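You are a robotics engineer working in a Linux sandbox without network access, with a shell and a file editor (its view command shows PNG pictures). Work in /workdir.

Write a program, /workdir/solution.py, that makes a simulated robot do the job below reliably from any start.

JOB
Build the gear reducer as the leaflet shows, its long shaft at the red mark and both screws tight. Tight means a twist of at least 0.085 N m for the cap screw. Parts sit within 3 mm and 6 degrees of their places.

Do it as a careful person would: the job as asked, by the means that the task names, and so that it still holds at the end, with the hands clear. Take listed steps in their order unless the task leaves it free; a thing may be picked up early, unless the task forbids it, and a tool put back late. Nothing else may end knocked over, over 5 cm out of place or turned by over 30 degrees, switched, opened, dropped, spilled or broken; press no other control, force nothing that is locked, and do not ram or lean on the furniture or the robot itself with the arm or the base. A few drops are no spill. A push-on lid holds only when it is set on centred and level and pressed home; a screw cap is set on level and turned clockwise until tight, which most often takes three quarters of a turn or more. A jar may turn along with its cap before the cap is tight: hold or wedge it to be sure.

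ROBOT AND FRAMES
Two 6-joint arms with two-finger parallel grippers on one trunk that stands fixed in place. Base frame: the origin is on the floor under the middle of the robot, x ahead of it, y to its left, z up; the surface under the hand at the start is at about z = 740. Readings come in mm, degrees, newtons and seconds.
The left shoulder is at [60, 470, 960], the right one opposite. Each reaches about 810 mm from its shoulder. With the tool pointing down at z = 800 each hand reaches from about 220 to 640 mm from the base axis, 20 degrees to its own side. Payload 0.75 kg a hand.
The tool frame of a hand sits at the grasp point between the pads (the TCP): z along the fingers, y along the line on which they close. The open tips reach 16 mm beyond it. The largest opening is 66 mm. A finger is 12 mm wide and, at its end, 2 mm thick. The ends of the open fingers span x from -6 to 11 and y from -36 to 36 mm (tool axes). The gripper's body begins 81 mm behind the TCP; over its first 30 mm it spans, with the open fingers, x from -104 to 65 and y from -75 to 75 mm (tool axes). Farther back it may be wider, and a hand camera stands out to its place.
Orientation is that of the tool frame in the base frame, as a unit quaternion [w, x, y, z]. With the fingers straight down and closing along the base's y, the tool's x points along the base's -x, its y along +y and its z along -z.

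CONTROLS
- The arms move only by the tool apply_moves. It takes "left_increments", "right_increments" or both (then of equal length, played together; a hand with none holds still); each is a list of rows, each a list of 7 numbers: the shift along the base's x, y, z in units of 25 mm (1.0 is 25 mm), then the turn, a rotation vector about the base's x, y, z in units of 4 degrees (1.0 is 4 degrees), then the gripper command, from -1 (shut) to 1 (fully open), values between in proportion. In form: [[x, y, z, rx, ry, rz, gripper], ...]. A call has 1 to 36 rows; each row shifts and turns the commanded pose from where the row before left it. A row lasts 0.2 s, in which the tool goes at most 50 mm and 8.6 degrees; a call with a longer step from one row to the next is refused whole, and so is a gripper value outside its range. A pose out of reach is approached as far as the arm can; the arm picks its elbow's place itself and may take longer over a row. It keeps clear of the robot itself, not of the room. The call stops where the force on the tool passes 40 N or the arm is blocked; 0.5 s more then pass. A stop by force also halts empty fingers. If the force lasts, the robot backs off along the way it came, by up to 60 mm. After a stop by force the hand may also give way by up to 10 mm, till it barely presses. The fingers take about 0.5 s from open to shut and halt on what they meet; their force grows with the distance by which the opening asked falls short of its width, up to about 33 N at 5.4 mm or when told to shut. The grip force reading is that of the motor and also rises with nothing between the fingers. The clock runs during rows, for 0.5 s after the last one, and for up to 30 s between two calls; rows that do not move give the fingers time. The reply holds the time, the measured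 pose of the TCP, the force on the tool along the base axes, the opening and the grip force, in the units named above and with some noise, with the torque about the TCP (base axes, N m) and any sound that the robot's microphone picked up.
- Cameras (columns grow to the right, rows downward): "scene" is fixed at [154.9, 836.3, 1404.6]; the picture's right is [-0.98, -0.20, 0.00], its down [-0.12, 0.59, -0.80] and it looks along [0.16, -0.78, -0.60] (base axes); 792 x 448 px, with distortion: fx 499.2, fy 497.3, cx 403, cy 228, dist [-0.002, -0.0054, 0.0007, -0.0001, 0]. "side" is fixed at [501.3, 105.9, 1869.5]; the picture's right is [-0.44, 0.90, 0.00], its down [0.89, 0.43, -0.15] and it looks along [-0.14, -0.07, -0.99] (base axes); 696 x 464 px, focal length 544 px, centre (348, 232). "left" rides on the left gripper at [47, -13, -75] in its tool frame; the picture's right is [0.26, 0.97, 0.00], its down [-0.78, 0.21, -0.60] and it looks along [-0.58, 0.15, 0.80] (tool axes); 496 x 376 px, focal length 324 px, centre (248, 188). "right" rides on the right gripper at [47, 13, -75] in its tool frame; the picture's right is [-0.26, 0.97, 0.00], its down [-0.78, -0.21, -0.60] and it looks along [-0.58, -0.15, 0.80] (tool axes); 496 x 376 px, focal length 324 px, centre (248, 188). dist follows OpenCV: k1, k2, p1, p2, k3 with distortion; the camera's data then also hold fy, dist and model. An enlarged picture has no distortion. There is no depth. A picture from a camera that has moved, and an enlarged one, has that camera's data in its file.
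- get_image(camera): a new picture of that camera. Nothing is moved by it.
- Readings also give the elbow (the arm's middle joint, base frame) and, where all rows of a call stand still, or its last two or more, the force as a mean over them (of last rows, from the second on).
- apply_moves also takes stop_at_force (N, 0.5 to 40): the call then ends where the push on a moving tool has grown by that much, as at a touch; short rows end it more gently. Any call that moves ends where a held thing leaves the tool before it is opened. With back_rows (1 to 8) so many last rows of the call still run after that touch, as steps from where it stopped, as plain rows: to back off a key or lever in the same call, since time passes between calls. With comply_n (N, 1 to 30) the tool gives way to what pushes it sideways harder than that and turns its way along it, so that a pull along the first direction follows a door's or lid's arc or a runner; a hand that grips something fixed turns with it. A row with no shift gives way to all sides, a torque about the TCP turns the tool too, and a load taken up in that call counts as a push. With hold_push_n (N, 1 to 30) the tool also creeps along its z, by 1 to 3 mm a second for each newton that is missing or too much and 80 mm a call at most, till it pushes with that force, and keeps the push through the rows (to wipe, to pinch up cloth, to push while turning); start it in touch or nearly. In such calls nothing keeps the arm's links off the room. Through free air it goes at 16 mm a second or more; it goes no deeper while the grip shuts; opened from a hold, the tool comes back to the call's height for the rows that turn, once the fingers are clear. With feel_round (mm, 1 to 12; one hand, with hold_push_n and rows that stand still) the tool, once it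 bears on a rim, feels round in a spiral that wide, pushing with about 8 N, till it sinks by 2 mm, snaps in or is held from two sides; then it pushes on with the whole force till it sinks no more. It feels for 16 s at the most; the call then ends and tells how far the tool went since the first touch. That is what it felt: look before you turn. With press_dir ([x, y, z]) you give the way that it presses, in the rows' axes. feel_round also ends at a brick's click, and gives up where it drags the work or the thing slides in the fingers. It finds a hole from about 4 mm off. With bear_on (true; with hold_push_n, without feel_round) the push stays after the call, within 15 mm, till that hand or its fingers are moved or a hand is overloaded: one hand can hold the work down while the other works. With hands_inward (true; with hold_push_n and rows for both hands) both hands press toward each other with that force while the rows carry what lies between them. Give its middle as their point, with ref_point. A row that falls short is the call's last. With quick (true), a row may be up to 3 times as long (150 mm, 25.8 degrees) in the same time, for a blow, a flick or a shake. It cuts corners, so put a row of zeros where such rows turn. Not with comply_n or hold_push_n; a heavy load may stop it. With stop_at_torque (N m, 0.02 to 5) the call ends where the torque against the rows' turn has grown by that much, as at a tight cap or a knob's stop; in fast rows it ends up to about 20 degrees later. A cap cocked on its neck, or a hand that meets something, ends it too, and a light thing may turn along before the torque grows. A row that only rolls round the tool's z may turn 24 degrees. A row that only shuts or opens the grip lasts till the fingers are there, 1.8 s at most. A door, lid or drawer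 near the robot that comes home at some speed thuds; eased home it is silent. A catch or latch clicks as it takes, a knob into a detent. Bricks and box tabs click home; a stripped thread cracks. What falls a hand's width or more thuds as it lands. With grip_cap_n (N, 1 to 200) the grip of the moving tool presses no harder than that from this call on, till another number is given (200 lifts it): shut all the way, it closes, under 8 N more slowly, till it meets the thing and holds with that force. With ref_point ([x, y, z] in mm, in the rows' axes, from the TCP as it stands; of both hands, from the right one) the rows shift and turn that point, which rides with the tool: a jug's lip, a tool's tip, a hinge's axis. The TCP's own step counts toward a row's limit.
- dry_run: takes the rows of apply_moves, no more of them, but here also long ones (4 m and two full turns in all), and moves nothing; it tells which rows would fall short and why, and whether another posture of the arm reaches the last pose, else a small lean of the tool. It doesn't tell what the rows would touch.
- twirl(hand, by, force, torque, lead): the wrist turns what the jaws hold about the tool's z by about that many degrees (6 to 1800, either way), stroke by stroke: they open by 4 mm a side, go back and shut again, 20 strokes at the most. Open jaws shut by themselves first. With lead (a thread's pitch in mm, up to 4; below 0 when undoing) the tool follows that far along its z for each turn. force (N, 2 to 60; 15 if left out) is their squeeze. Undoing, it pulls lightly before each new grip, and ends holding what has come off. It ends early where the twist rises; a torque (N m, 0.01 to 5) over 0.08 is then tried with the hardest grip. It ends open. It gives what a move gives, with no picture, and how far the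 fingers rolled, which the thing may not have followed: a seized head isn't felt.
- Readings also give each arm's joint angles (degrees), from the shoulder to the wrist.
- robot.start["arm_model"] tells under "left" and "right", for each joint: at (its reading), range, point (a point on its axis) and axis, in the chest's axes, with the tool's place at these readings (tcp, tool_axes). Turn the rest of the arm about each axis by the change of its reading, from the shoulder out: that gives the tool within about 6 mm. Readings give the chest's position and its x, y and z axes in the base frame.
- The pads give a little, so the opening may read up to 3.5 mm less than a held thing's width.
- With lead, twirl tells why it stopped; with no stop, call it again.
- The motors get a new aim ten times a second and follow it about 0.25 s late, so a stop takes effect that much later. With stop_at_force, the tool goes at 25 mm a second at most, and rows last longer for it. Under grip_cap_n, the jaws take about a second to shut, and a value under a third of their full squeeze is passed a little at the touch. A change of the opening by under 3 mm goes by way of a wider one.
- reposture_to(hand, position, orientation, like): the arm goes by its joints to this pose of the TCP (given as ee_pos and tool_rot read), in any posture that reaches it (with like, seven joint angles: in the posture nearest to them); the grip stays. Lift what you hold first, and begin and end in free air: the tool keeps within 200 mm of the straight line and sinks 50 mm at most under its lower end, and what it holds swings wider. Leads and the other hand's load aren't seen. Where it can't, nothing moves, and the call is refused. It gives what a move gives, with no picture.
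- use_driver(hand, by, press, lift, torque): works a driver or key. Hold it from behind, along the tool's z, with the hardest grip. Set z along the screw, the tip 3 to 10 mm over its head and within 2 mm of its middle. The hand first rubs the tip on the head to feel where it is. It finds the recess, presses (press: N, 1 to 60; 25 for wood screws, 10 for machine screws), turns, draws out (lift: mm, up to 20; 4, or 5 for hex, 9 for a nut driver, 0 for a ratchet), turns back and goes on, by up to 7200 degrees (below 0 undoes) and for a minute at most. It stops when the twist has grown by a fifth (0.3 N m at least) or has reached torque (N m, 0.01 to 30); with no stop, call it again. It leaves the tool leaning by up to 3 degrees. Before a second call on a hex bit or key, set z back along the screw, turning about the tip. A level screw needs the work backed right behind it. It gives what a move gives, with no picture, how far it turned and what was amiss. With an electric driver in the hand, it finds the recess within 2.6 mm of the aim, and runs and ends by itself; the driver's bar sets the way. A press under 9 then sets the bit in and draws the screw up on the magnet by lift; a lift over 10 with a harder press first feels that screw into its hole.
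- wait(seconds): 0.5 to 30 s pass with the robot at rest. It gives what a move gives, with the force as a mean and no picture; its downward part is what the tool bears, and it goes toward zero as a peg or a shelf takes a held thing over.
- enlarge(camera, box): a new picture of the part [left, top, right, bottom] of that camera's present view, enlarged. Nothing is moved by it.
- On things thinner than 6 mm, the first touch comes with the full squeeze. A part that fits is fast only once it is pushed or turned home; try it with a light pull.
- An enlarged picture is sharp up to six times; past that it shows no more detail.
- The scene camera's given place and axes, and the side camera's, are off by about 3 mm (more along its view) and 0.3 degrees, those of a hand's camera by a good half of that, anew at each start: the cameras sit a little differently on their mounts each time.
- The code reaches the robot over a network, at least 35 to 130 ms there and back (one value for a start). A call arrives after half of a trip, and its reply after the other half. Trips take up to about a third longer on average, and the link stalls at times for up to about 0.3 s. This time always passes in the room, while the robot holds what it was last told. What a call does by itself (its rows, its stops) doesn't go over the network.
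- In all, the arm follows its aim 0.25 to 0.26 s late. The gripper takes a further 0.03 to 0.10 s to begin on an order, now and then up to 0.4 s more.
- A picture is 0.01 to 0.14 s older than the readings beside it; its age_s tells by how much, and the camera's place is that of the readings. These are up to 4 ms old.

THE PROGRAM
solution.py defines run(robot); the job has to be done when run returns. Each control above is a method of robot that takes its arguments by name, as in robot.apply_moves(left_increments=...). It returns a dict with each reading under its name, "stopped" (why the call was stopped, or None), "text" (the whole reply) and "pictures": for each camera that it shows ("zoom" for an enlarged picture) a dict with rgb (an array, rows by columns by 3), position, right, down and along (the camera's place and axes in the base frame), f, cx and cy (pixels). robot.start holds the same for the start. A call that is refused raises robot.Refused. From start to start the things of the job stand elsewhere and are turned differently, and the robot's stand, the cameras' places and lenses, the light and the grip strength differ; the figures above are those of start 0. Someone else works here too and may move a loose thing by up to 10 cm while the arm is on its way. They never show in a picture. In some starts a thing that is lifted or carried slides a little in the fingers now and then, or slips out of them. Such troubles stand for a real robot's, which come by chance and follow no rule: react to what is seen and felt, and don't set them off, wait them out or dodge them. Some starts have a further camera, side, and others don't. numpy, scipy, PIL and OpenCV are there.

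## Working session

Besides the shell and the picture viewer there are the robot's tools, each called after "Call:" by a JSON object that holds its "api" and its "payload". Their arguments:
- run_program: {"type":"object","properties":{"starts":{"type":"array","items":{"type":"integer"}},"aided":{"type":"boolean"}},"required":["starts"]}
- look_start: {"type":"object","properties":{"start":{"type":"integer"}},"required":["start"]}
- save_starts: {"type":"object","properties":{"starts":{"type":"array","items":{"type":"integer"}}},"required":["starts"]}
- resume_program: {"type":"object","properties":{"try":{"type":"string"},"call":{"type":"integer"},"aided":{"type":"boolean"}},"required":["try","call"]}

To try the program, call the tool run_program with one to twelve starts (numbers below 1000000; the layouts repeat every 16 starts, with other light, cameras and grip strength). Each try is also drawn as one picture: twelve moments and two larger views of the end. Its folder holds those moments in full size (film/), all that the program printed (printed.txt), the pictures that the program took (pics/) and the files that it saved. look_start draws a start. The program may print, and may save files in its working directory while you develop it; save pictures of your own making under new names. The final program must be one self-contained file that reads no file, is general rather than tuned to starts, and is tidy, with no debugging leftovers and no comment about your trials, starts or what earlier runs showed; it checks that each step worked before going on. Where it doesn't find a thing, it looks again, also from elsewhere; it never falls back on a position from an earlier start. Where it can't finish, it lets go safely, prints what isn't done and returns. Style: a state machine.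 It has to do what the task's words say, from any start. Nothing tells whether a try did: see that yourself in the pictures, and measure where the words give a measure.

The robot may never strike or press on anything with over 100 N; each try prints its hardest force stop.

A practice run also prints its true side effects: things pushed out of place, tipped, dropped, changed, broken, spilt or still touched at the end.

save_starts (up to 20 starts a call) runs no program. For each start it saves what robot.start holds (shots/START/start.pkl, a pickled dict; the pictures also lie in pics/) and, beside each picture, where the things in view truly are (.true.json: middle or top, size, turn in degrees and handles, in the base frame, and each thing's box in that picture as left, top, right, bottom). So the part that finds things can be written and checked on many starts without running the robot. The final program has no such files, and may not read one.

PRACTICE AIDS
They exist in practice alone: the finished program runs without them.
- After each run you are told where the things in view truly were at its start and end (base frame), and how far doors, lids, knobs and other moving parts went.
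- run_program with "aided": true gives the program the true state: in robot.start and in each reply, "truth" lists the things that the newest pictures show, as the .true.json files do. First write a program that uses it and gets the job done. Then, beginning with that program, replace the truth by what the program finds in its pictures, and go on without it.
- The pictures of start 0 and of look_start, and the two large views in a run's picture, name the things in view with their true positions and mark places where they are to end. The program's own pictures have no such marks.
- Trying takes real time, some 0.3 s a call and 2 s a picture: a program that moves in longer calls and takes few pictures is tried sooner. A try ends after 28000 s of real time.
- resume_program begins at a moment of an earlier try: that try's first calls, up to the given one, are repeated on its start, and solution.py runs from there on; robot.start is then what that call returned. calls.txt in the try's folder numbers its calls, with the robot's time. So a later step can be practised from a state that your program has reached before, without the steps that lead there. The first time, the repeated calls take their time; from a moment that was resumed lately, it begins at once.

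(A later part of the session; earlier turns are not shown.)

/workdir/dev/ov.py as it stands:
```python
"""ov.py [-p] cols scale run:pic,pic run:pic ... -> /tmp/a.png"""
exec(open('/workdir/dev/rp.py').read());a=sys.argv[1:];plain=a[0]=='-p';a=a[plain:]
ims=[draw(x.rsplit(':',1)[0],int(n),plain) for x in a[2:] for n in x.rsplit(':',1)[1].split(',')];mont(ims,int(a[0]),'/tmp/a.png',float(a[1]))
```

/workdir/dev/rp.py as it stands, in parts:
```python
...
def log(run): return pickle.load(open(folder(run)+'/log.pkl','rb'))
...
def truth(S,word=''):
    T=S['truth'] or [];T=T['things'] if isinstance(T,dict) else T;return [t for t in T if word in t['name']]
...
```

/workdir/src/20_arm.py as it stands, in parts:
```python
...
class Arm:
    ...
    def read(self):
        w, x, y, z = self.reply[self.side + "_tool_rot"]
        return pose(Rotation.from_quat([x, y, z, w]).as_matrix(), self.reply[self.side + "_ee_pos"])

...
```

```bash
cd /workdir; cat dev/rp.py; grep -n "part screw\|  stroke" runs/025_start192/log.txt | tail -24 | cut -c1-200; ls runs/025_start192 | head -20; grep -n "SCREW\b" src/40_shapes.py; grep -n "class Screw" -A28 src/40_shapes.py
```

```text
"""replay helpers: state(run, picture number) -> bench, arm, view, snap"""
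exec(open('/workdir/dev/lib.py').read())
import functools
SHAPES={s.name:s for s in list(globals().values()) if isinstance(s,Shape)}
def folder(run): return sorted(glob.glob('/workdir/runs/'+str(run).replace(':','*_start') if ':' in str(run) else f'/workdir/runs/*_start{run}'))[-1]
@functools.lru_cache(40)
def log(run): return pickle.load(open(folder(run)+'/log.pkl','rb'))
def text(run): return [l.rstrip() for l in open(folder(run)+'/log.txt') if 'joints allow' not in l or '|' in l]
def picture(run,n):
    F=sorted([f for f in glob.glob(f'{folder(run)}/pics/*.png') if '/000_' not in f],key=lambda f:int(f.split('/')[-1].split('_')[0]));N=list(log(run)['snaps']);assert len(F)==len(N),(len(F),len(N));f=F[N.index(n)];d=json.load(open(f[:-4]+'.json'));d['rgb']=cv2.imread(f)[:,:,::-1].copy();return d
@functools.lru_cache(40)
def start_of(n): return pickle.load(open(f'/workdir/shots/{n%16}/start.pkl','rb'))
class FakeRobot:
    def __init__(s,n): s.start=start_of(n)
def state(run,n):
    S=log(run)['snaps'][n];b=Bench(FakeRobot(int(folder(run).split('start')[-1])));arm=b.arms[S['side']=='right'];arm.errors,arm.mount=S['errors'],S['mount']
    b.table=S['table'];b.reducer.pose=S['base'].copy();b.things=[b.reducer if k=='base' else Thing(SHAPES[k],T.copy()) for k,T in S['things']];b.reducer.shape.things=[Thing(SHAPES[k],T.copy()) for k,T in S['seated']]
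    pic=picture(run,n);tool=arm.at(arm.inverse(camera_pose(pic)@inv(arm.mount)));arm.opening=lambda:S['opening'];arm.tool=lambda:tool;arm.load=SHAPES.get(S['load']);arm.in_hand=S['in_hand']
    v=b.view_from(arm,tool,pic);b.look=lambda *a,**k:b.view_from(arm,tool,pic);return b,arm,v,S
def truth(S,word=''):
    T=S['truth'] or [];T=T['things'] if isinstance(T,dict) else T;return [t for t in T if word in t['name']]
VERB=[1]
def say(*a):
    if VERB[0]: print(*[round(float(x),2) if isinstance(x,(float,np.floating)) else x for x in a])
SHOWN=[]
def show(tag,v,*items): SHOWN.append((tag,v,items));return ''
snapshot=truth_near=lambda *a:''
def draw(run,n,plain=False,s=1.0):
    b,arm,v,S=state(run,n);im=cv2.resize((255*(v.rgb/255)**.8).astype(np.uint8),None,fx=s,fy=s,interpolation=cv2.INTER_CUBIC);tags=''
    for tag,items in S.get('shown',[]):
        tags+=' '+tag
        for name,asm,T in [] if plain else items:
            m=b.reducer.shape if asm else SHAPES[name];others=(arm.held().bodies() if arm.load else []) if asm else [] if tag not in('check','inspect') else b.reducer.bodies()
            im=overlay(v,m,T,others,s,im)
    cv2.putText(im,f'{run} p{n}{tags}',(4,im.shape[0]-8),0,.55,(255,255,0),2);return im
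543:  stroke 0 2518.38 279.43 8.9 [2.5 -1.9 -3.3] [-0.03, -0.07, 0.09] None
545:   part screw 0.78 36 [-117.8 0.3 108.9] 39.99 was [-118.3 -0.1] 39.99 [p737]
547:  stroke 0.95 2744.24 225.86 8.9 [0.1 -0.1 -0.9] [0.03, 0.03, -0.07] stopped in row 18 (left hand): the torque grew by the amount asked; the commanded pose is now the measured one
553:   part screw 0.8 37 [118. -0.6 113.4] 159.63 was [118. 0.] 159.63 [p747]
555:   part screw 0.78 36 [118.1 -0.6 113. ] 159.63 was [118. -0.3] 159.63 [p749]
556:  stroke 5.03 280.15 280.15 8.8 [0.2 0.8 -0.7] [0.04, -0.13, 0.03] None
558:   part screw 0.76 35 [118. 0.1 112.6] 159.63 was [118. -0.3] 159.63 [p757]
559:  stroke 4.59 560.3 280.15 9.0 [4.8 5.9 -0.7] [-0.04, 0.07, 0.01] None
561:   part screw 0.67 31 [118.2 -0.2 111.6] 159.63 was [118. 0.1] 159.63 [p763]
562:  stroke 3.55 840.45 280.15 8.8 [2.8 2.6 0.5] [0.07, -0.13, 0.01] None
564:   part screw 0.63 29 [118.2 -0.1 110.8] 159.63 was [118.2 -0.2] 159.63 [p770]
565:  stroke 2.81 1120.44 279.99 9.0 [2.1 2. 0.2] [0.04, -0.11, 0.05] None
567:   part screw 0.65 30 [118. -0. 109.9] 159.63 was [118.2 -0.1] 159.63 [p777]
568:  stroke 1.94 1400.27 279.83 8.6 [4.1 4.6 0.7] [0.07, -0.02, 0.0] None
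570:   part screw 0.59 27 [117.9 -0.2 109.3] 159.63 was [118. -0.] 159.63 [p783]
571:  stroke 1.34 1680.25 279.98 8.6 [4.9 4.8 -0.1] [-0.08, 0.03, -0.01] None
573:   part screw 0.72 33 [118.2 0. 109. ] 159.63 was [117.9 -0.2] 159.63 [p790]
574:  stroke 1.02 1960.55 280.3 8.9 [3. 3. -0.3] [0.1, 0.04, -0.01] None
576:   part screw 0.86 30 [118.2 -0.5 107.5] 159.63 was [118.2 0. ] 159.63 [p796]
577:  stroke 0 2239.89 279.33 9.0 [4.3 4.2 0.1] [0.03, -0.14, 0.04] None
579:   part screw 0.86 30 [118.2 0. 107.2] 159.63 was [118.1 -0.3] 159.63 [p802]
581:  stroke 0 2300.89 61.0 8.3 [0. 0.3 2.9] [0.04, -0.04, -0.08] stopped in row 7 (right hand): the torque grew by the amount asked; the commanded pose is now the measured one
583:   part screw 0.88 29 [118.1 -0.2 107. ] 159.63 was [118.2 0. ] 159.63 [p808]
585:  stroke 0 2382.16 81.27 8.7 [-0.9 -1.4 3.9] [0.02, -0.02, -0.04] stopped in row 8 (right hand): the torque grew by the amount asked; the commanded pose is now the measured one
calls.txt
film
film.png
log.pkl
log.txt
pics
printed.txt
solution.py
258:BASE, BEARING, BAR, SCREW, WHEEL = Base(), Bearing(), Bar(), Screw(), Wheel()
266:    TOOL_BLOCK: [(SCREW, shift(x, 0, 4)) for x in (-43, -9)],
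164:class Screw(Shape):
165-    name, grain, radius, shank, height, width, pinch = "screw", 0.8, 5.0, 36.0, 42.0, 9.7, 39.0
166-    paint, patch, spots = "odd", (100, 650), [(0, 0, 24)]
167-    lies, thickness = lying(86.8, 2.8), 6.5
168-    solids = [cylinder(2.9, 0.5, shank), cylinder(4.8, shank, height)]
169-
170-    def edges(self, eye):
171-        return np.vstack([cylinder_outline(eye, 4.83, self.shank + 0.2, self.height - 0.5, LIGHTER, 24),
172-                          flanks(eye, 4.83, self.shank, self.height - 0.5, LIGHTER, 3), circle(3.3, self.height, LIGHTER, 16),
173-                          cylinder_outline(eye, 2.8, 2.0, self.shank, LIGHTER, 12), flanks(eye, 2.8, 2, self.shank, LIGHTER, 10)])
174-
175-
176-class Wheel(Shape):
177-    name, height, radius, width, pinch, on_shaft = "hand wheel", 22.0, 21.0, 42.0, 14.5, True
178-    paint, patch, spots = "green", (800, 2800), [(0, 0, 17)]
179-    solids = [cylinder(9, 0, 10), cylinder(21, 10, 22)]
180-
181-    def edges(self, eye):
182-        return np.vstack([cylinder_outline(eye, 20.9, 10.2, 20.3, OFF_GREEN, 48), circle(18.8, 22, ANY, 24)])
183-
184-
185-class Rack(Shape):
186-    """The wooden stand of the shafts."""
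187-    name, period, grain, height, radius = "rack", 360.0, 3.0, 22.0, 128.0
188-    paint, patch, spots, span = "yellow", (9000, 32000), [(0, -30, 14)], 36.0
189-    solids = ([block(-90, 90, -25, 25, 0, 22), block(-90, 90, -92, -25, 0, 6)]
190-              + [cylinder(radius, 6, top, x, -66) for x in Base.seats for radius, top in ((8, 10), (4.5, 22))])
191-
192-    def edges(self, eye):
```

```bash
cd /workdir; cat > /tmp/t.py <<'E'
exec(open('/workdir/dev/rp.py').read())
for run,ns in (('025:192',range(740,820)),):
    S=log(run)['snaps']
    for n in ns:
        if n in S: print(n,[(t['centre'],t['yaw'],t['tilt']) for t in truth(S[n],'screw')], [k for k in truth(S[n],'screw')[0]] if n==747 else '')
print(truth(S[808],'screw'))
E
python3 /tmp/t.py; python3 dev/ov.py -p 4 1 025:192:783,790,796,802,808 2>&1 | tail -1; cat runs/025_start192/printed.txt | tail -30 | cut -c1-300
```

```text
745 [] 
The reducer is built and both screws are tight.Traceback (most recent call last):
  File "/tmp/t.py", line 5, in <module>
    if n in S: print(n,[(t['centre'],t['yaw'],t['tilt']) for t in truth(S[n],'screw')], [k for k in truth(S[n],'screw')[0]] if n==747 else '')
                                                                                                    ~~~~~~~~~~~~~~~~~~~^^^
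IndexError: list index out of range
```

```bash
cd /workdir; cat > /tmp/t.py <<'E'
exec(open('/workdir/dev/rp.py').read())
for run,ns in (('025:192',range(740,820)),):
    S=log(run)['snaps']
    for n in ns:
        if n in S: print(n,[(t['name'],t['centre'],t['yaw'],t['tilt']) for t in truth(S[n],'') if 'crew' in t['name'] or 'M6' in t['name'] or 'bolt' in t['name']], len(truth(S[n])))
print(truth(S[808]))
E
python3 /tmp/t.py | cut -c1-1500
```

```text
745 [] 16
747 [] 16
749 [] 16
757 [] 16
763 [] 16
770 [] 16
777 [] 16
783 [] 16
790 [] 16
796 [] 16
802 [] 16
808 [] 16
817 [] 16
[{'name': 'reducer base', 'centre': [397.0, 48.0, 786.0], 'size': [270.0, 100.0, 92.0], 'yaw': -92.0, 'tilt': 0, 'foot_top_z': [740.0, 832.0]}, {'name': 'flanged housing', 'centre': [395.0, -12.0, 765.0], 'size': [58.0, 48.0, 23.0], 'yaw': -2.0, 'tilt': 0, 'foot_top_z': [754.0, 777.0]}, {'name': 'ball bearing', 'centre': [398.0, 48.0, 774.0], 'size': [26.0, 26.0, 12.0], 'yaw': -166.0, 'tilt': 0, 'foot_top_z': [768.0, 780.0]}, {'name': 'long shaft', 'centre': [400.0, 108.0, 813.0], 'size': [16.0, 16.0, 98.0], 'yaw': -132.0, 'tilt': 0, 'foot_top_z': [764.0, 862.0]}, {'name': 'flanged housing', 'centre': [398.0, 48.0, 764.0], 'size': [58.0, 48.0, 20.0], 'yaw': 178.0, 'tilt': 0, 'foot_top_z': [754.0, 774.0]}, {'name': 'ball bearing', 'centre': [396.0, -12.0, 774.0], 'size': [26.0, 26.0, 12.0], 'yaw': -154.0, 'tilt': 0, 'foot_top_z': [768.0, 780.0]}, {'name': 'short shaft', 'centre': [398.0, 49.0, 804.0], 'size': [16.0, 16.0, 81.0], 'yaw': -140.0, 'tilt': 0, 'foot_top_z': [764.0, 845.0]}, {'name': 'flanged housing', 'centre': [400.0, 108.0, 765.0], 'size': [58.0, 48.0, 23.0], 'yaw': -3.0, 'tilt': 0, 'foot_top_z': [754.0, 777.0]}, {'name': 'ball bearing', 'centre': [400.0, 108.0, 774.0], 'size': [26.0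, 26.0, 12.0], 'yaw': 34.0, 'tilt': 0, 'foot_top_z': [768.0, 780.0]}, {'name': 'stepped shaft', 'centre': [396.0, -12.0, 804.0], 'size': [16.0, 16.0, 81.0], 'yaw': -150.0, 'tilt': 0, 'foot_top_z': [764.0, 845.0]}, {'name': 'small gear', 'centre': [400.0, 108.0, 794.0], 'size': [44.0, 4
```

View /tmp/a.png

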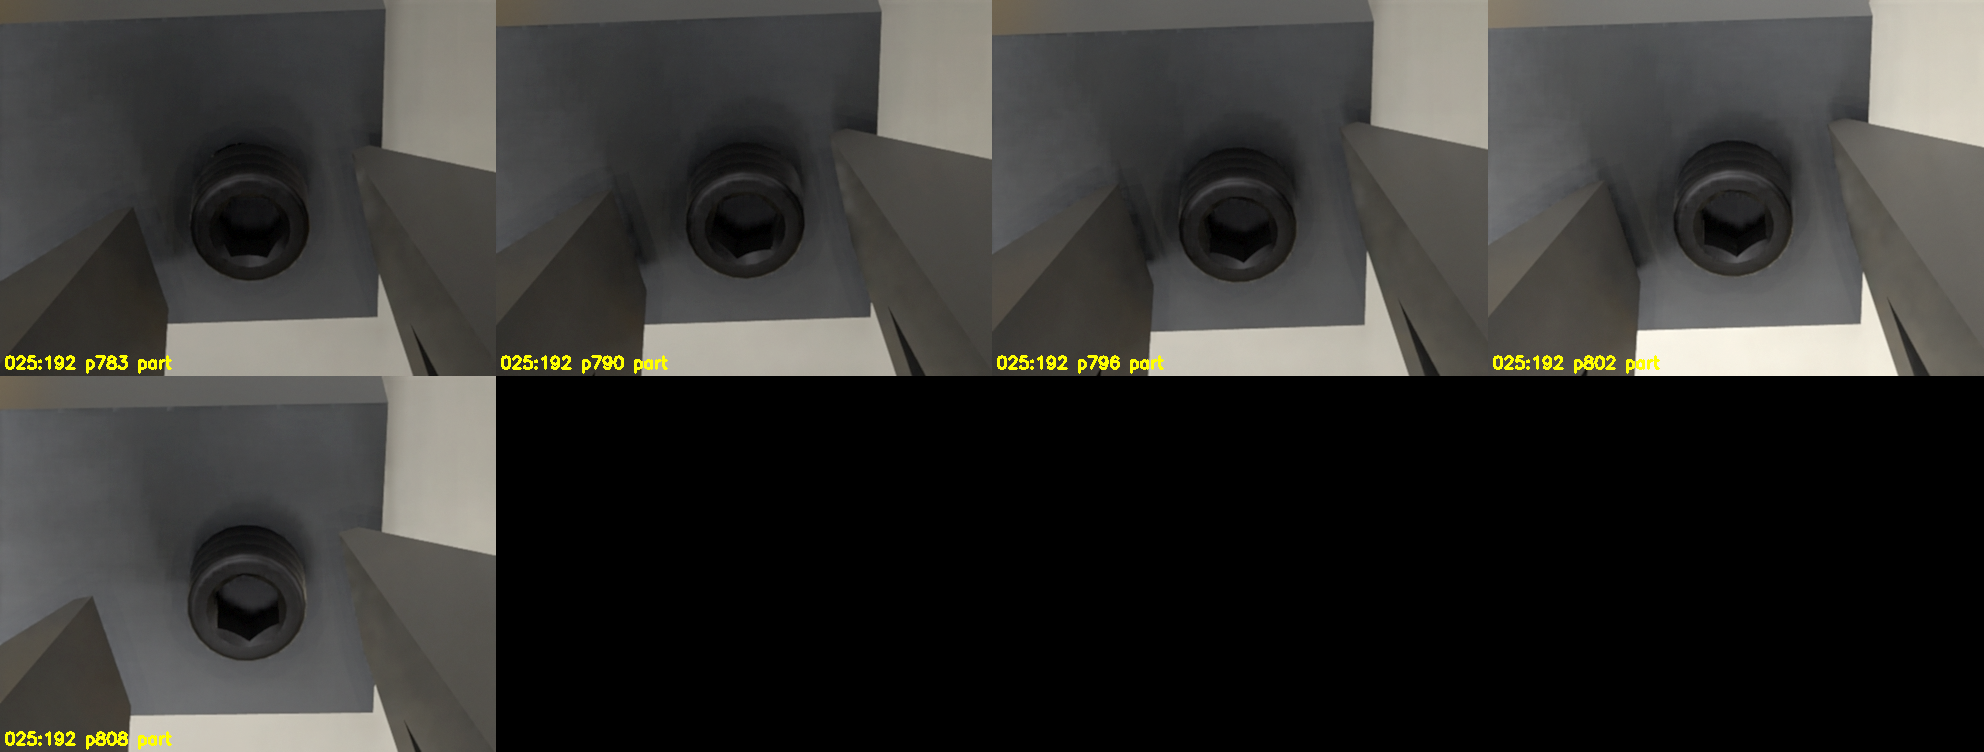

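```bash
cd /workdir; grep -n "===== leg bridge\|===== leg.*bar" runs/025_start197/log.txt; awk '/===== leg bridge/{on=1} /===== leg screw/{on=0} on' runs/025_start197/log.txt | grep -v "^   dip\|TEXT" | cut -c1-170 | head -75; grep -n "class Bar" -A22 src/40_shapes.py
```

```text
455:===== leg bridge bar left 3.02 pitch 25.0 0.0 [399. 2. 751.6] False
596:===== leg bridge bar left 8.93 pitch 30.0 0.0 [377.2 249.9 739.6] False
===== leg bridge bar left 3.02 pitch 25.0 0.0 [399. 2. 751.6] False
-- approach l bridge bar t 893.0 call 582
  inspect bridge bar 0.85 111 [-0. 0. 0. -1.1 1.6 0.3] -86.71 [p586] [([397.0, 1.0, 757.0], -87.0, 0)]
-- grasp l bridge bar t 903.5 call 585
  grasp [-0.2 -0.2 -0.2 0.6 1. 0.3] 27.9
-- lift_out l bridge bar t 907.5 call 588
-- present l bridge bar t 911.5 call 590
  held 0.84 107 [-0.2 -0.3 0.2 2. 0.1 1.1] 27.9 [p593]
  base 0.75 44 [0.1 -0.4 2.1 -4.5 -1.5 -0.8] [p594]
   part long shaft 0.0 0 [-59.7 0.7 122. ] 153.15 was [-59.7 0.7] -176.85 [p595]
   part short shaft 0.49 25 [0.6 -0.4 105.5] 129.3 was [-0.5 -1. ] 131.03 [p596]
   part stepped shaft 0.53 29 [62.6 1.3 104.4] 84.91 was [58.6 0.8] 92.46 [p597]
-- line_up l bridge bar t 914.2 call 596
  held 0.86 115 [-0.3 0. 0. 0. -0. 0. ] 27.9 [p599]
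  base 0.0 0 [0. 0. 0. 0. -0. -1.2] [p600]
-- insert l bridge bar t 917.3 call 599
  held 0.87 118 [0.1 8.5 0.3 0. 0. 0.3] 27.6 [p610]
  held 0.88 131 [0.8 8.4 0. 0.9 0. 0.1] 27.7 [p620]
  held 0.72 118 [-2.6 8.7 0.1 -5. -0.2 1.5] 28.1 [p630]
  held 0.73 114 [-0.6 3.1 -0.1 -6.4 -0.1 0.6] 27.5 [p640]
  held 0.69 106 [-0. 0.1 -0. -0.6 -0. 0. ] 27.5 [p643]
  inserted [-1.4 -1.8 -0.2 0.3 -0.5 32.2]
!!!! Jam('the bridge bar hangs 32 mm above its place')
-- recover l bridge bar t 1009.9 call 642
-- present l bridge bar t 1016.2 call 644
  held 0.67 89 [-0.1 -0.1 0.1 -0.1 0.1 0. ] 27.5 [p647]
  base 0.79 41 [0. 0.3 -1.8 -0.6 3. -0.4] [p648]
   part long shaft 0.64 35 [-56.7 0.4 122.1] -174.88 was [-59.7 0.7] -176.85 [p649]
   part short shaft 0.93 13 [-2.5 1.1 104.4] 107.65 was [-0.5 -1. ] 131.03 [p650]
   part stepped shaft 0.0 0 [58.6 0.8 105. ] 62.46 was [58.6 0.8] 92.46 [p651]
-- line_up l bridge bar t 1019.5 call 650
  held 0.71 95 [-0.6 0. -0. -0.7 -0. 0.1] 27.5 [p653]
  base 0.0 0 [0. 0. 0. 0. 0. -0.8] [p654]
-- insert l bridge bar t 1023.9 call 653
  held 0.73 116 [-0.4 0. 0.1 -0.6 0. 0.1] 27.5 [p662]
  held 0.72 115 [-0.1 0. 0. -0.2 0. 0. ] 27.5 [p672]
  held 0.68 107 [0. -0. -0. 0.1 -0. -0. ] 27.5 [p682]
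  held 0.72 115 [-0.1 0. 0. -0.1 0. 0. ] 27.5 [p692]
  held 0.71 112 [0.2 0. -0. 0.2 -0. -0. ] 27.5 [p695]
  inserted [-0.6 -0.7 -0.2 0.9 2.7 32.5]
!!!! Jam('the bridge bar hangs 32 mm above its place')
-- recover l bridge bar t 1114.4 call 694
-- present l bridge bar t 1119.7 call 696
  held 0.69 95 [2. -0.1 -0. 7.3 0. -0.4] 27.5 [p699]
  base 0.79 54 [0.1 0.6 -0.1 -3.3 1. -0.1] [p700]
   part long shaft 0.73 44 [-57.1 0.3 122.8] -171.79 was [-59.7 0.7] -176.85 [p701]
   part short shaft 0.85 17 [-2.8 0.2 104.7] 133.89 was [-0.5 -1. ] 131.03 [p702]
   part stepped shaft 0.0 0 [58.6 0.8 105. ] 62.46 was [58.6 0.8] 92.46 [p703]
-- line_up l bridge bar t 1123.0 call 702
  held 0.75 101 [-0.2 0. -0. -0.2 -0. 0. ] 27.5 [p705]
  base 0.0 0 [0. 0. 0. 0. 0. -0.7] [p706]
-- insert l bridge bar t 1127.7 call 705
     more [-0.3 -0.6 -0. -1. -2. 15.2] [-2.6 1.6 -0.2]
  held 0.86 125 [1.9 0. 0.1 5.3 0.1 -0.4] 27.5 [p723]
  held 0.85 132 [0.2 -0. -0. 0.1 -0. -0. ] 27.5 [p733]
  held 0.82 126 [-0.1 0. 0. -0. 0. 0. ] 27.5 [p743]
  held 0.85 131 [0. -0. -0. -0. -0. 0.] 27.5 [p753]
  held 0.85 119 [-0. -0. -0. -0. -0. -0.] 27.5 [p756]
  inserted [-0.8 -0.6 0.2 0.1 1.9 14. ]
!!!! Jam('the bridge bar hangs 14 mm above its place')
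-- recover l bridge bar t 1221.0 call 755
-- present l bridge bar t 1226.4 call 757
  held 0.82 127 [-0.4 -0. -0.1 -0.1 -0.1 0.1] 27.5 [p760]
  base 0.65 66 [-0.1 0.1 0.9 0.7 -1.4 0.1] [p761]
   part long shaft 0.7 43 [-56.9 1.5 122.7] -172.98 was [-57.5 0.3] -171.79 [p762]
   part short shaft 0.64 30 [1.8 -0.3 105.7] 137.64 was [-0.5 -1. ] 131.03 [p763]
   part stepped shaft 0.76 26 [54.9 0.3 104.4] 89.86 was [58.6 0.8] 92.46 [p764]
-- line_up l bridge bar t 1229.5 call 763
  held 0.81 109 [0.3 -0. -0. 0.1 -0. -0. ] 27.5 [p766]
  base 0.0 0 [0. 0. 0. 0. 0. -0.8] [p767]
-- insert l bridge bar t 1234.1 call 766
  held 0.77 122 [-0.4 0.1 0.1 -0.1 0.1 0. ] 27.5 [p776]
  held 0.8 127 [0.1 0. -0. 0. 0. -0. ] 27.5 [p786]
  held 0.82 129 [-0. 0. -0. 0. 0. 0.] 27.5 [p796]
  held 0.82 129 [-0. 0. -0. -0.1 -0. 0. ] 27.5 [p806]
147:class Bar(Shape):
148-    name, period, grain, height, radius, width, pinch = "bridge bar", 180.0, 2.0, 10.0, 131.0, 28.0, 3.5
149-    paint, patch, spots, span = "yellow", (50, 300), [(x, 0, 10) for x in Base.seats], 7.0
150-    grips, fits, on_shaft, leeway = 180, 180, True, 2.5
151-    stands, mouths = shift(z=11), [(x, 0, 10) for x in Base.posts]
152-    solids = [block(-130, 130, -14, 14, 0, 10)]
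153-
154-    def edges(self, eye):
155-        outline = rectangle(-130, 130, -14, 14)
156-        return np.vstack([contour(eye, outline, 0, 10, ANY, 4), near_side(eye, contour(eye, outline, 10, 10, ANY, 6))]
157-                         + [circle(7, 10, OFF_YELLOW, 16, x) for x in Base.seats]
158-                         + [circle(3.3, 10, ANY, 16, x) for x in Base.posts])
159-
160-    def lasting_edges(self, eye):
161-        return np.zeros((0, 12))
162-
163-
164-class Screw(Shape):
165-    name, grain, radius, shank, height, width, pinch = "screw", 0.8, 5.0, 36.0, 42.0, 9.7, 39.0
166-    paint, patch, spots = "odd", (100, 650), [(0, 0, 24)]
167-    lies, thickness = lying(86.8, 2.8), 6.5
168-    solids = [cylinder(2.9, 0.5, shank), cylinder(4.8, shank, height)]
169-
```

```bash
cd /workdir; python3 dev/ov.py 4 1 025:197:593,594,599,600,620,630,640,648,700,723,761,766 2>&1 | tail -1; for n in 192 193 195 196 199 203 206 207; do echo "== $n"; awk '/===== leg bridge/{on=1} /===== leg screw/{on=0} on' runs/025_start$n/log.txt | grep "=====\|^  base\|  part\|inserted\|!!!" | cut -c1-110;  awk '/===== leg bridge/{on=1} /===== leg screw/{on=0} on' runs/025_start$n/log.txt | grep -c "dip"; done
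```

```text
== 192
===== leg bridge bar left 0.68 pitch 0.0 180.0 [283.9 47.2 751.7] False
  base 0.86 68 [0.4 -0.3 -0.5 -0.6 -0.6 0.5] [p521]
   part long shaft 0.68 60 [-58.8 2. 122.5] 112.38 was [-59.2 1.1] 117.5 [p522]
   part short shaft 0.0 0 [-0.6 -0.2 105. ] -168.35 was [-0.6 -0.2] -138.35 [p523]
   part stepped shaft 0.0 0 [59.8 0.8 105. ] 61.45 was [59.8 0.8] 91.45 [p524]
  base 0.0 0 [0. 0. -0. 0. -0. -0.3] [p527]
  inserted [-0.1 -0.1 0.2 0.8 -0.9 0.6]
3
== 193
===== leg bridge bar left 8.81 pitch 40.0 180.0 [401.5 -24.4 751.6] False
  base 0.89 62 [0.2 0.3 -0.7 0.6 0.9 0.6] [p598]
   part long shaft 0.0 0 [-59.6 -1. 122. ] -135.37 was [-59.6 -1. ] -105.37 [p599]
   part short shaft 0.66 37 [-2.6 -0.8 105.4] -132.81 was [-1.6 -0.7] -130.6 [p600]
   part stepped shaft 0.63 34 [57.3 0.2 105.3] -112.59 was [59.7 0.2] -132.37 [p601]
  base 0.0 0 [0. 0. 0. 0. -0. -1.8] [p604]
  inserted [-0.5 -1. -0. 0.8 -2.2 7.4]
14
== 195
===== leg bridge bar right 3.93 pitch 25.0 180.0 [346.7 -90.9 750.8] False
  base 0.8 53 [0.2 -0.3 -0.8 0.3 0.7 -1.5] [p667]
   part long shaft 0.0 0 [-59.4 0.6 122. ] 91.07 was [-59.4 0.6] 121.07 [p668]
   part short shaft 0.74 23 [0.1 -1.2 105.1] 125.15 was [-2.4 -0.8] 125.27 [p669]
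   part stepped shaft 0.55 31 [60.8 0.7 105.1] 81.85 was [59.8 -0.1] 78.11 [p670]
  base 0.97 38 [0. -0.1 0.3 0.4 -0.4 1.3] [p673]
  inserted [-0. 0.4 -0.1 0.2 -0.4 1.1]
2
== 196
===== leg bridge bar left 2.66 pitch 20.0 180.0 [377. 62.7 750.8] False
!!!! Slip('the bridge bar slipped from the fingers')
===== leg bridge bar left 7.1 pitch 30.0 0.0 [425.9 52.1 738.8] False
  base 0.75 45 [0.2 0.5 1.9 1.1 -0.5 0.4] [p583]
   part long shaft 0.0 0 [-59.9 -0.3 122. ] 63.45 was [-59.9 -0.3] 93.45 [p584]
   part short shaft 0.56 32 [0.3 1. 105.5] 139.89 was [-0.7 -0.8] 126.85 [p585]
   part stepped shaft 0.75 15 [61.3 1. 105.1] -157.54 was [60.5 0.1] -145.72 [p586]
  base 0.0 0 [0. 0. -0. 0. 0. -0.5] [p589]
  inserted [0.2 -0.1 0.2 0.4 0.2 0.5]
3
== 199
===== leg bridge bar right 1.04 pitch 5.0 180.0 [328.6 -132.1 751.5] False
  base 0.71 39 [-0. -0.1 1.1 1.3 -2.2 0.6] [p708]
   part long shaft 0.71 64 [-58.8 0.6 122.2] -56.28 was [-59.3 -0.4] -47.99 [p709]
   part short shaft 0.0 0 [-0. 0.1 105. ] -76.22 was [-0. 0.1] -46.22 [p710]
   part stepped shaft 0.7 40 [62.9 0.4 104.9] 84.01 was [62. -0.4] 73.01 [p711]
  base 0.0 0 [0. 0. 0. -0. 0. 0.6] [p714]
  inserted [0.1 -0.4 -0.3 0.9 -1.8 0.2]
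4
== 203
===== leg bridge bar right 0.62 pitch 0.0 0.0 [271.4 -148.2 751.2] False
  base 0.83 91 [-0. 0.1 -0.1 0.1 0.1 -1.1] [p649]
   part long shaft 0.54 48 [-62.5 0.8 122.1] 151.6 was [-58.7 -0. ] 151.31 [p650]
   part short shaft 0.61 34 [-3.2 1.1 105.4] 7.0 was [-2.3 1. ] 34.14 [p651]
   part stepped shaft 0.0 0 [59.6 1. 105. ] -15.21 was [59.6 1. ] 14.79 [p652]
  base 0.0 0 [0. 0. 0. 0. 0. 0.2] [p655]
  inserted [0.2 0.1 -0. -0.1 0.3 2.2]
3
== 206
===== leg bridge bar left 6.21 pitch 30.0 0.0 [374.4 -35.1 750.9] False
  base 0.8 71 [-0. -0.1 -0.1 -2.5 -2.8 -1.1] [p687]
   part long shaft 0.0 0 [-58.5 -1.1 122. ] -131.23 was [-58.5 -1.1] -101.23 [p688]
   part short shaft 0.56 32 [-0.2 0.5 104.4] -63.57 was [-1.7 -0.4] -65.16 [p689]
   part stepped shaft 0.62 35 [58.7 -0.9 105.1] 20.94 was [59.4 1.2] 8.72 [p690]
  base 0.94 16 [0.1 0.1 -0.5 -3.5 -1.8 0.1] [p693]
  inserted [0.1 -0.4 0.2 0.3 -0.7 0.2]
3
== 207
===== leg bridge bar right 5.06 pitch 30.0 180.0 [337.4 -50.8 751.1] False
  base 0.84 78 [0.2 0.4 -0.2 -0.4 0.2 -0.8] [p699]
   part long shaft 0.0 0 [-58.3 1. 122. ] 19.6 was [-58.3 1. ] 49.6 [p700]
   part short shaft 0.59 33 [1. -0.7 105.2] -163.47 was [-1.1 -2.1] -166.39 [p701]
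   part stepped shaft 0.66 37 [59.5 1.3 105.7] 122.52 was [60.4 0.6] 122.24 [p702]
  base 1.0 37 [0. -0.1 1.4 -2.8 1.5 -1.4] [p705]
  inserted [-0.1 -0. -0.1 -0.3 -0.9 1.3]
5
```

View /tmp/a.png

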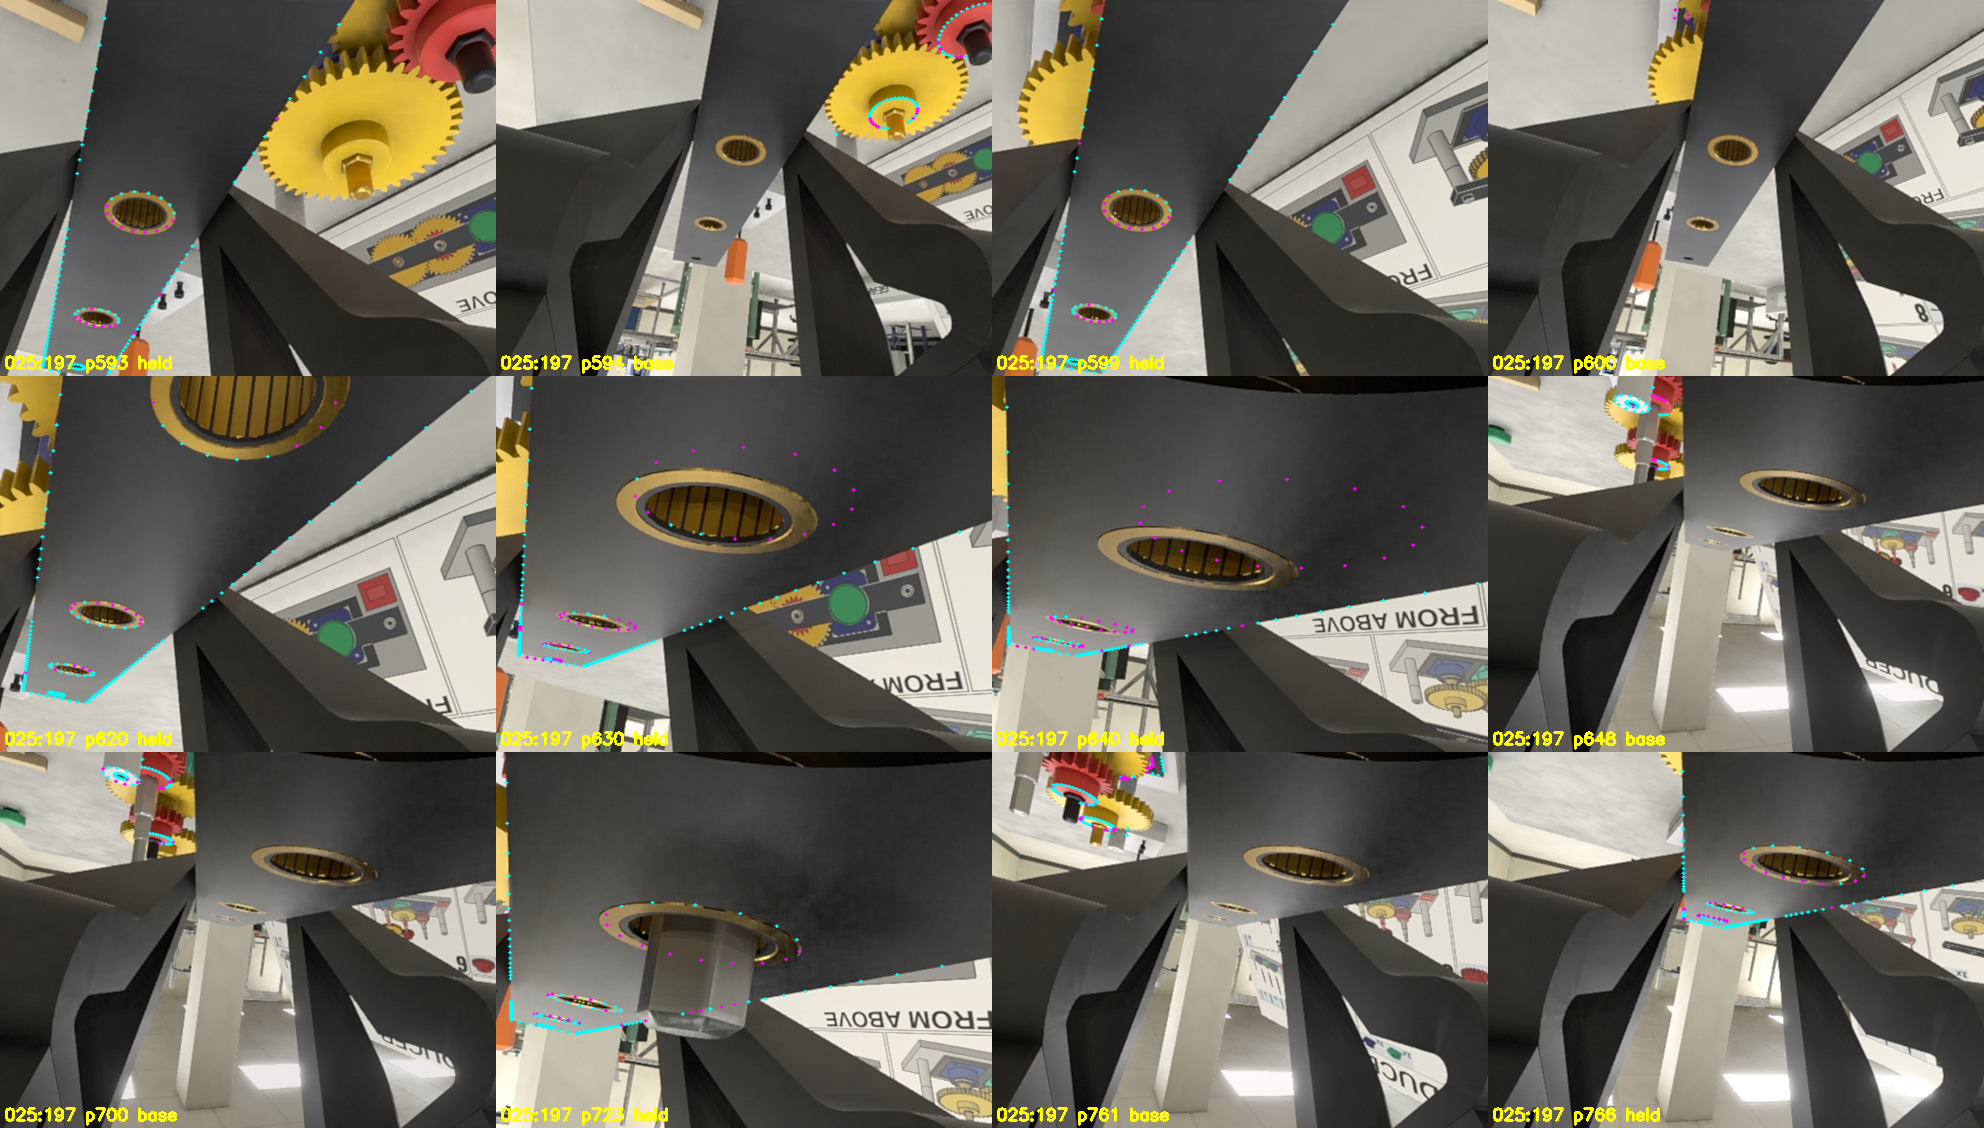

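```bash
cd /workdir; cat dev/lib.py; sed -n '/^def fit/,/^def [a-z_]*(/p' src/30_edges.py | head -90; grep -n "class Assembly" -A52 src/40_shapes.py
```

```text
import sys,pickle,glob,json,time; sys.path.insert(0,'/workdir/dev')
for f in sorted(glob.glob('/workdir/src/*.py')): exec(compile(open(f).read(),f,'exec'))
from mont import mont
np.set_printoptions(suppress=True,precision=2,linewidth=170)
def overlay(v,model,T,others=(),s=1.0,im=None,gamma=.8):
    if im is None: im=cv2.resize((255*(v.rgb/255)**gamma).astype(np.uint8),None,fx=s,fy=s,interpolation=cv2.INTER_CUBIC)
    E=visible_edges(v,model,T,list(others))
    if len(E)==0: return im
    L=inv(v.T)@T;scale=v.focal/carry(L,E[:,:3])[:,2].mean();noise=np.hypot(.45,.1*scale)
    f,n,c=v.search(L,E,max(2,.4*model.grain*scale),max(2,.8*scale));U=v.project(carry(L,E[:,:3]));good=(abs(((f-U)*n).sum(1))<2*noise)&(c>5)
    for u,g in zip((U+.5)*s-.5,good): cv2.circle(im,tuple(np.round(u*8).astype(int)),9,(0,255,255) if g else (255,0,255),-1,cv2.LINE_AA,3)
    return im
def run_pics(folder):
    out=[]
    for f in sorted(glob.glob(f'/workdir/runs/{folder}/pics/*.png')):
        d=json.load(open(f[:-4]+'.json'));d['rgb']=cv2.imread(f)[:,:,::-1].copy();d['file']=f;out.append(d)
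    return out
def shapefit(V,Ts,make,p,fixed=(),reaches=(3,2,2),tilt=10,dz=10):
    keys=[k for k in p if k not in fixed];x=np.r_[[p[k] for k in keys],np.zeros(6*len(V))];p0=x[:len(keys)].copy();T00=list(Ts)
    for reach in reaches:
        M=[]
        for v,T in zip(V,Ts):
            eye=inv(T)[:3,3];E,bodies=make(p,eye);m,n,c=v.search(T,E,reach);W=v.T@T
            M.append((m,n,unhidden(E[:,:3],eye,bodies,-.45)&unhidden(carry(W,E[:,:3]),v.T[:3,3],v.screens,1)&(c>8)&v.inside(m),eye))
        def f(x):
            q={**p,**dict(zip(keys,x))};o=[(x[:len(keys)]-p0)*.3]
            for i,(v,T,(m,n,ok,eye)) in enumerate(zip(V,T00,M)):
                y=x[len(keys)+6*i:][:6];E=make(q,eye)[0]
                o+=[((v.project(carry(T@from_twist(y),E[ok,:3]))-m[ok])*n[ok]).sum(1),y/[tilt,tilt,10,10,10,dz]]
            return np.concatenate(o)
        from scipy.sparse import lil_matrix
        N=[M[i][2].sum()+6 for i in range(len(V))];S=lil_matrix((len(keys)+sum(N),len(x)));S[:,:len(keys)]=1;r0=len(keys)
        for i,n in enumerate(N): S[r0:r0+n,len(keys)+6*i:len(keys)+6*i+6]=1;r0+=n
        from scipy.optimize._numdiff import approx_derivative,group_columns
        g=group_columns(S)
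        r=least_squares(f,x,lambda x:approx_derivative(f,x,method='2-point',sparsity=(S,g)).toarray(),loss='cauchy',f_scale=reach/5,max_nfev=6);x=r.x
        p={**p,**dict(zip(keys,x))};Ts=[T@from_twist(x[len(keys)+6*i:][:6]) for i,T in enumerate(T00)]
    print({k:round(float(x),2) for k,x in p.items()},'med',np.median(abs(r.fun)).round(2))
    return p,Ts
def scatter(X,Y,C,title,w=320,h=240,big=None):
    im=np.full((h,w,3),255,np.uint8);x0,x1,y0,y1=min(X),max(X)+1e-6,min(Y),max(Y)+1e-6
    px=lambda x,y:(int(30+(x-x0)/(x1-x0)*(w-40)),int(h-20-(y-y0)/(y1-y0)*(h-45)))
    st=[s for s in(.05,.1,.2,.5,1,2,5,10,20,50,100) if (y1-y0)/s<9][0]
    for y in np.arange(np.ceil(y0/st),y1/st)*st: cv2.line(im,px(x0,y),px(x1,y),(215,215,215));cv2.putText(im,'%g'%round(y,2),(0,px(x0,y)[1]+4),0,.33,(0,0,0))
    for k,(x,y,c) in enumerate(zip(X,Y,C)): cv2.circle(im,px(x,y),4 if big is not None and big[k] else 2,{1:(220,0,0),-1:(0,0,220),0:(130,130,130)}[int(c)],1 if big is not None and big[k] else -1)
    cv2.putText(im,f'{title} x {x0:.2f}..{x1:.2f}',(30,14),0,.45,(0,0,0));return im
def fit(view, model, guesses, spread, span=0.0, others=(), pivot=0.0):
    """The best match of the model near the guess, or near any of several."""
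    others = list(others)
    starts = [slide(view, model, guess, span, others) + (guess,) for guess in np.reshape(guesses, (-1, 4, 4))]
    starts.sort(key=lambda start: -start[0])
    return max((refine(view, model, T, guess, spread, others, pivot) for _, T, guess in starts[:3]),
               key=lambda match: match.quality * np.sqrt(match.count))
215:class Assembly(Base):
216-    """The base with the things that sit on it; their poses count from the base."""
217-    grain = 1.5
218-
219-    def __init__(self):
220-        self.things = []
221-
222-    def bodies(self):
223-        return super().bodies() + [body for thing in self.things for body in thing.bodies()]
224-
225-    def edges(self, eye):
226-        seated = [moved(thing.pose, thing.shape.lasting_edges(carry(inv(thing.pose), [eye])[0])) for thing in self.things]
227-        empty = [x for x in self.seats if all(abs(thing.pose[0, 3] - x) > 15 for thing in self.things)]
228-        return np.vstack([super().edges(eye, empty)] + seated + [flanks(eye, 8, 30, 88, ANY, 8, x) for x in self.posts])
229-
230-    def mouth(self, along, level):
231-        """The mouth at that place that is nearest to the level, and the thing that it belongs to (None for the base)."""
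232-        mouths = [(np.array(point, float), None) for point in self.mouths]
233-        mouths += [(carry(thing.pose, [point])[0], thing) for thing in self.things for point in thing.shape.mouths]
234-        return min(mouths, key=lambda mouth: abs(mouth[0][2] - level) + 1000 * (abs(mouth[0][0] - along) > 15))
235-
236-    def seat(self, thing, T, level):
237-        """Enters a seated thing's measured pose, as far as its leeway allows; gives the shift that is left over."""
238-        top, places = carry(T, [[0, 0, thing.shape.height]])[0, :2], np.array(self.seats + self.posts)
239-        off = top - [places[np.abs(places - top[0]).argmin()], 0]
240-        excess = off * max(0, 1 - thing.shape.leeway / (norm(off) + 1e-9))
241-        thing.pose = upright([*(top - excess), level], 90 if isinstance(thing.shape, Housing) else yaw_of(T))
242-        return excess
243-
244-    def partner(self, step):
245-        """The gear with which that of the step has to mesh, or None."""
246-        return next((thing for thing in self.things if step.shape is LARGE_GEAR and thing.shape is SMALL_GEAR
247-                     and abs(thing.pose[2, 3] - step.place[2, 3]) < 9), None)
248-
249-
250-class Thing:
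251-    def __init__(self, shape, T):
252-        self.shape, self.pose = shape, T
253-
254-    def bodies(self):
255-        return [(self.pose @ T, solid) for T, solid in self.shape.bodies()]
256-
257-
258-BASE, BEARING, BAR, SCREW, WHEEL = Base(), Bearing(), Bar(), Screw(), Wheel()
259-RACK, TOOL_BLOCK, STICKS = Rack(), ToolBlock(), Sticks()
260-BLUE_HOUSING, GREEN_HOUSING = Housing("blue", OFF_BLUE, 22.75, 18.6), Housing("green", OFF_GREEN, 19.65, 20.5)
261-LONG_SHAFT, SHORT_SHAFT = Shaft("long", 19.0, 98.0, ANY), Shaft("short", 19.0, 81.0, LIGHTER)
262-STEPPED_SHAFT = Shaft("stepped", 41.0, 81.0, OFF_YELLOW)
263-SMALL_GEAR, LARGE_GEAR = Gear("small", 20, "red", (700, 2800)), Gear("large", 40, "yellow", (3000, 8500))
264-COMES_WITH = {  # what is found along with a shape, and where
265-    RACK: [(shape, upright([x, 0, 6], 30)) for shape, x in zip((STEPPED_SHAFT, LONG_SHAFT, SHORT_SHAFT), Base.seats)],
266-    TOOL_BLOCK: [(SCREW, shift(x, 0, 4)) for x in (-43, -9)],
267-    BAR: [(STICKS, shift(z=-12))]}
```

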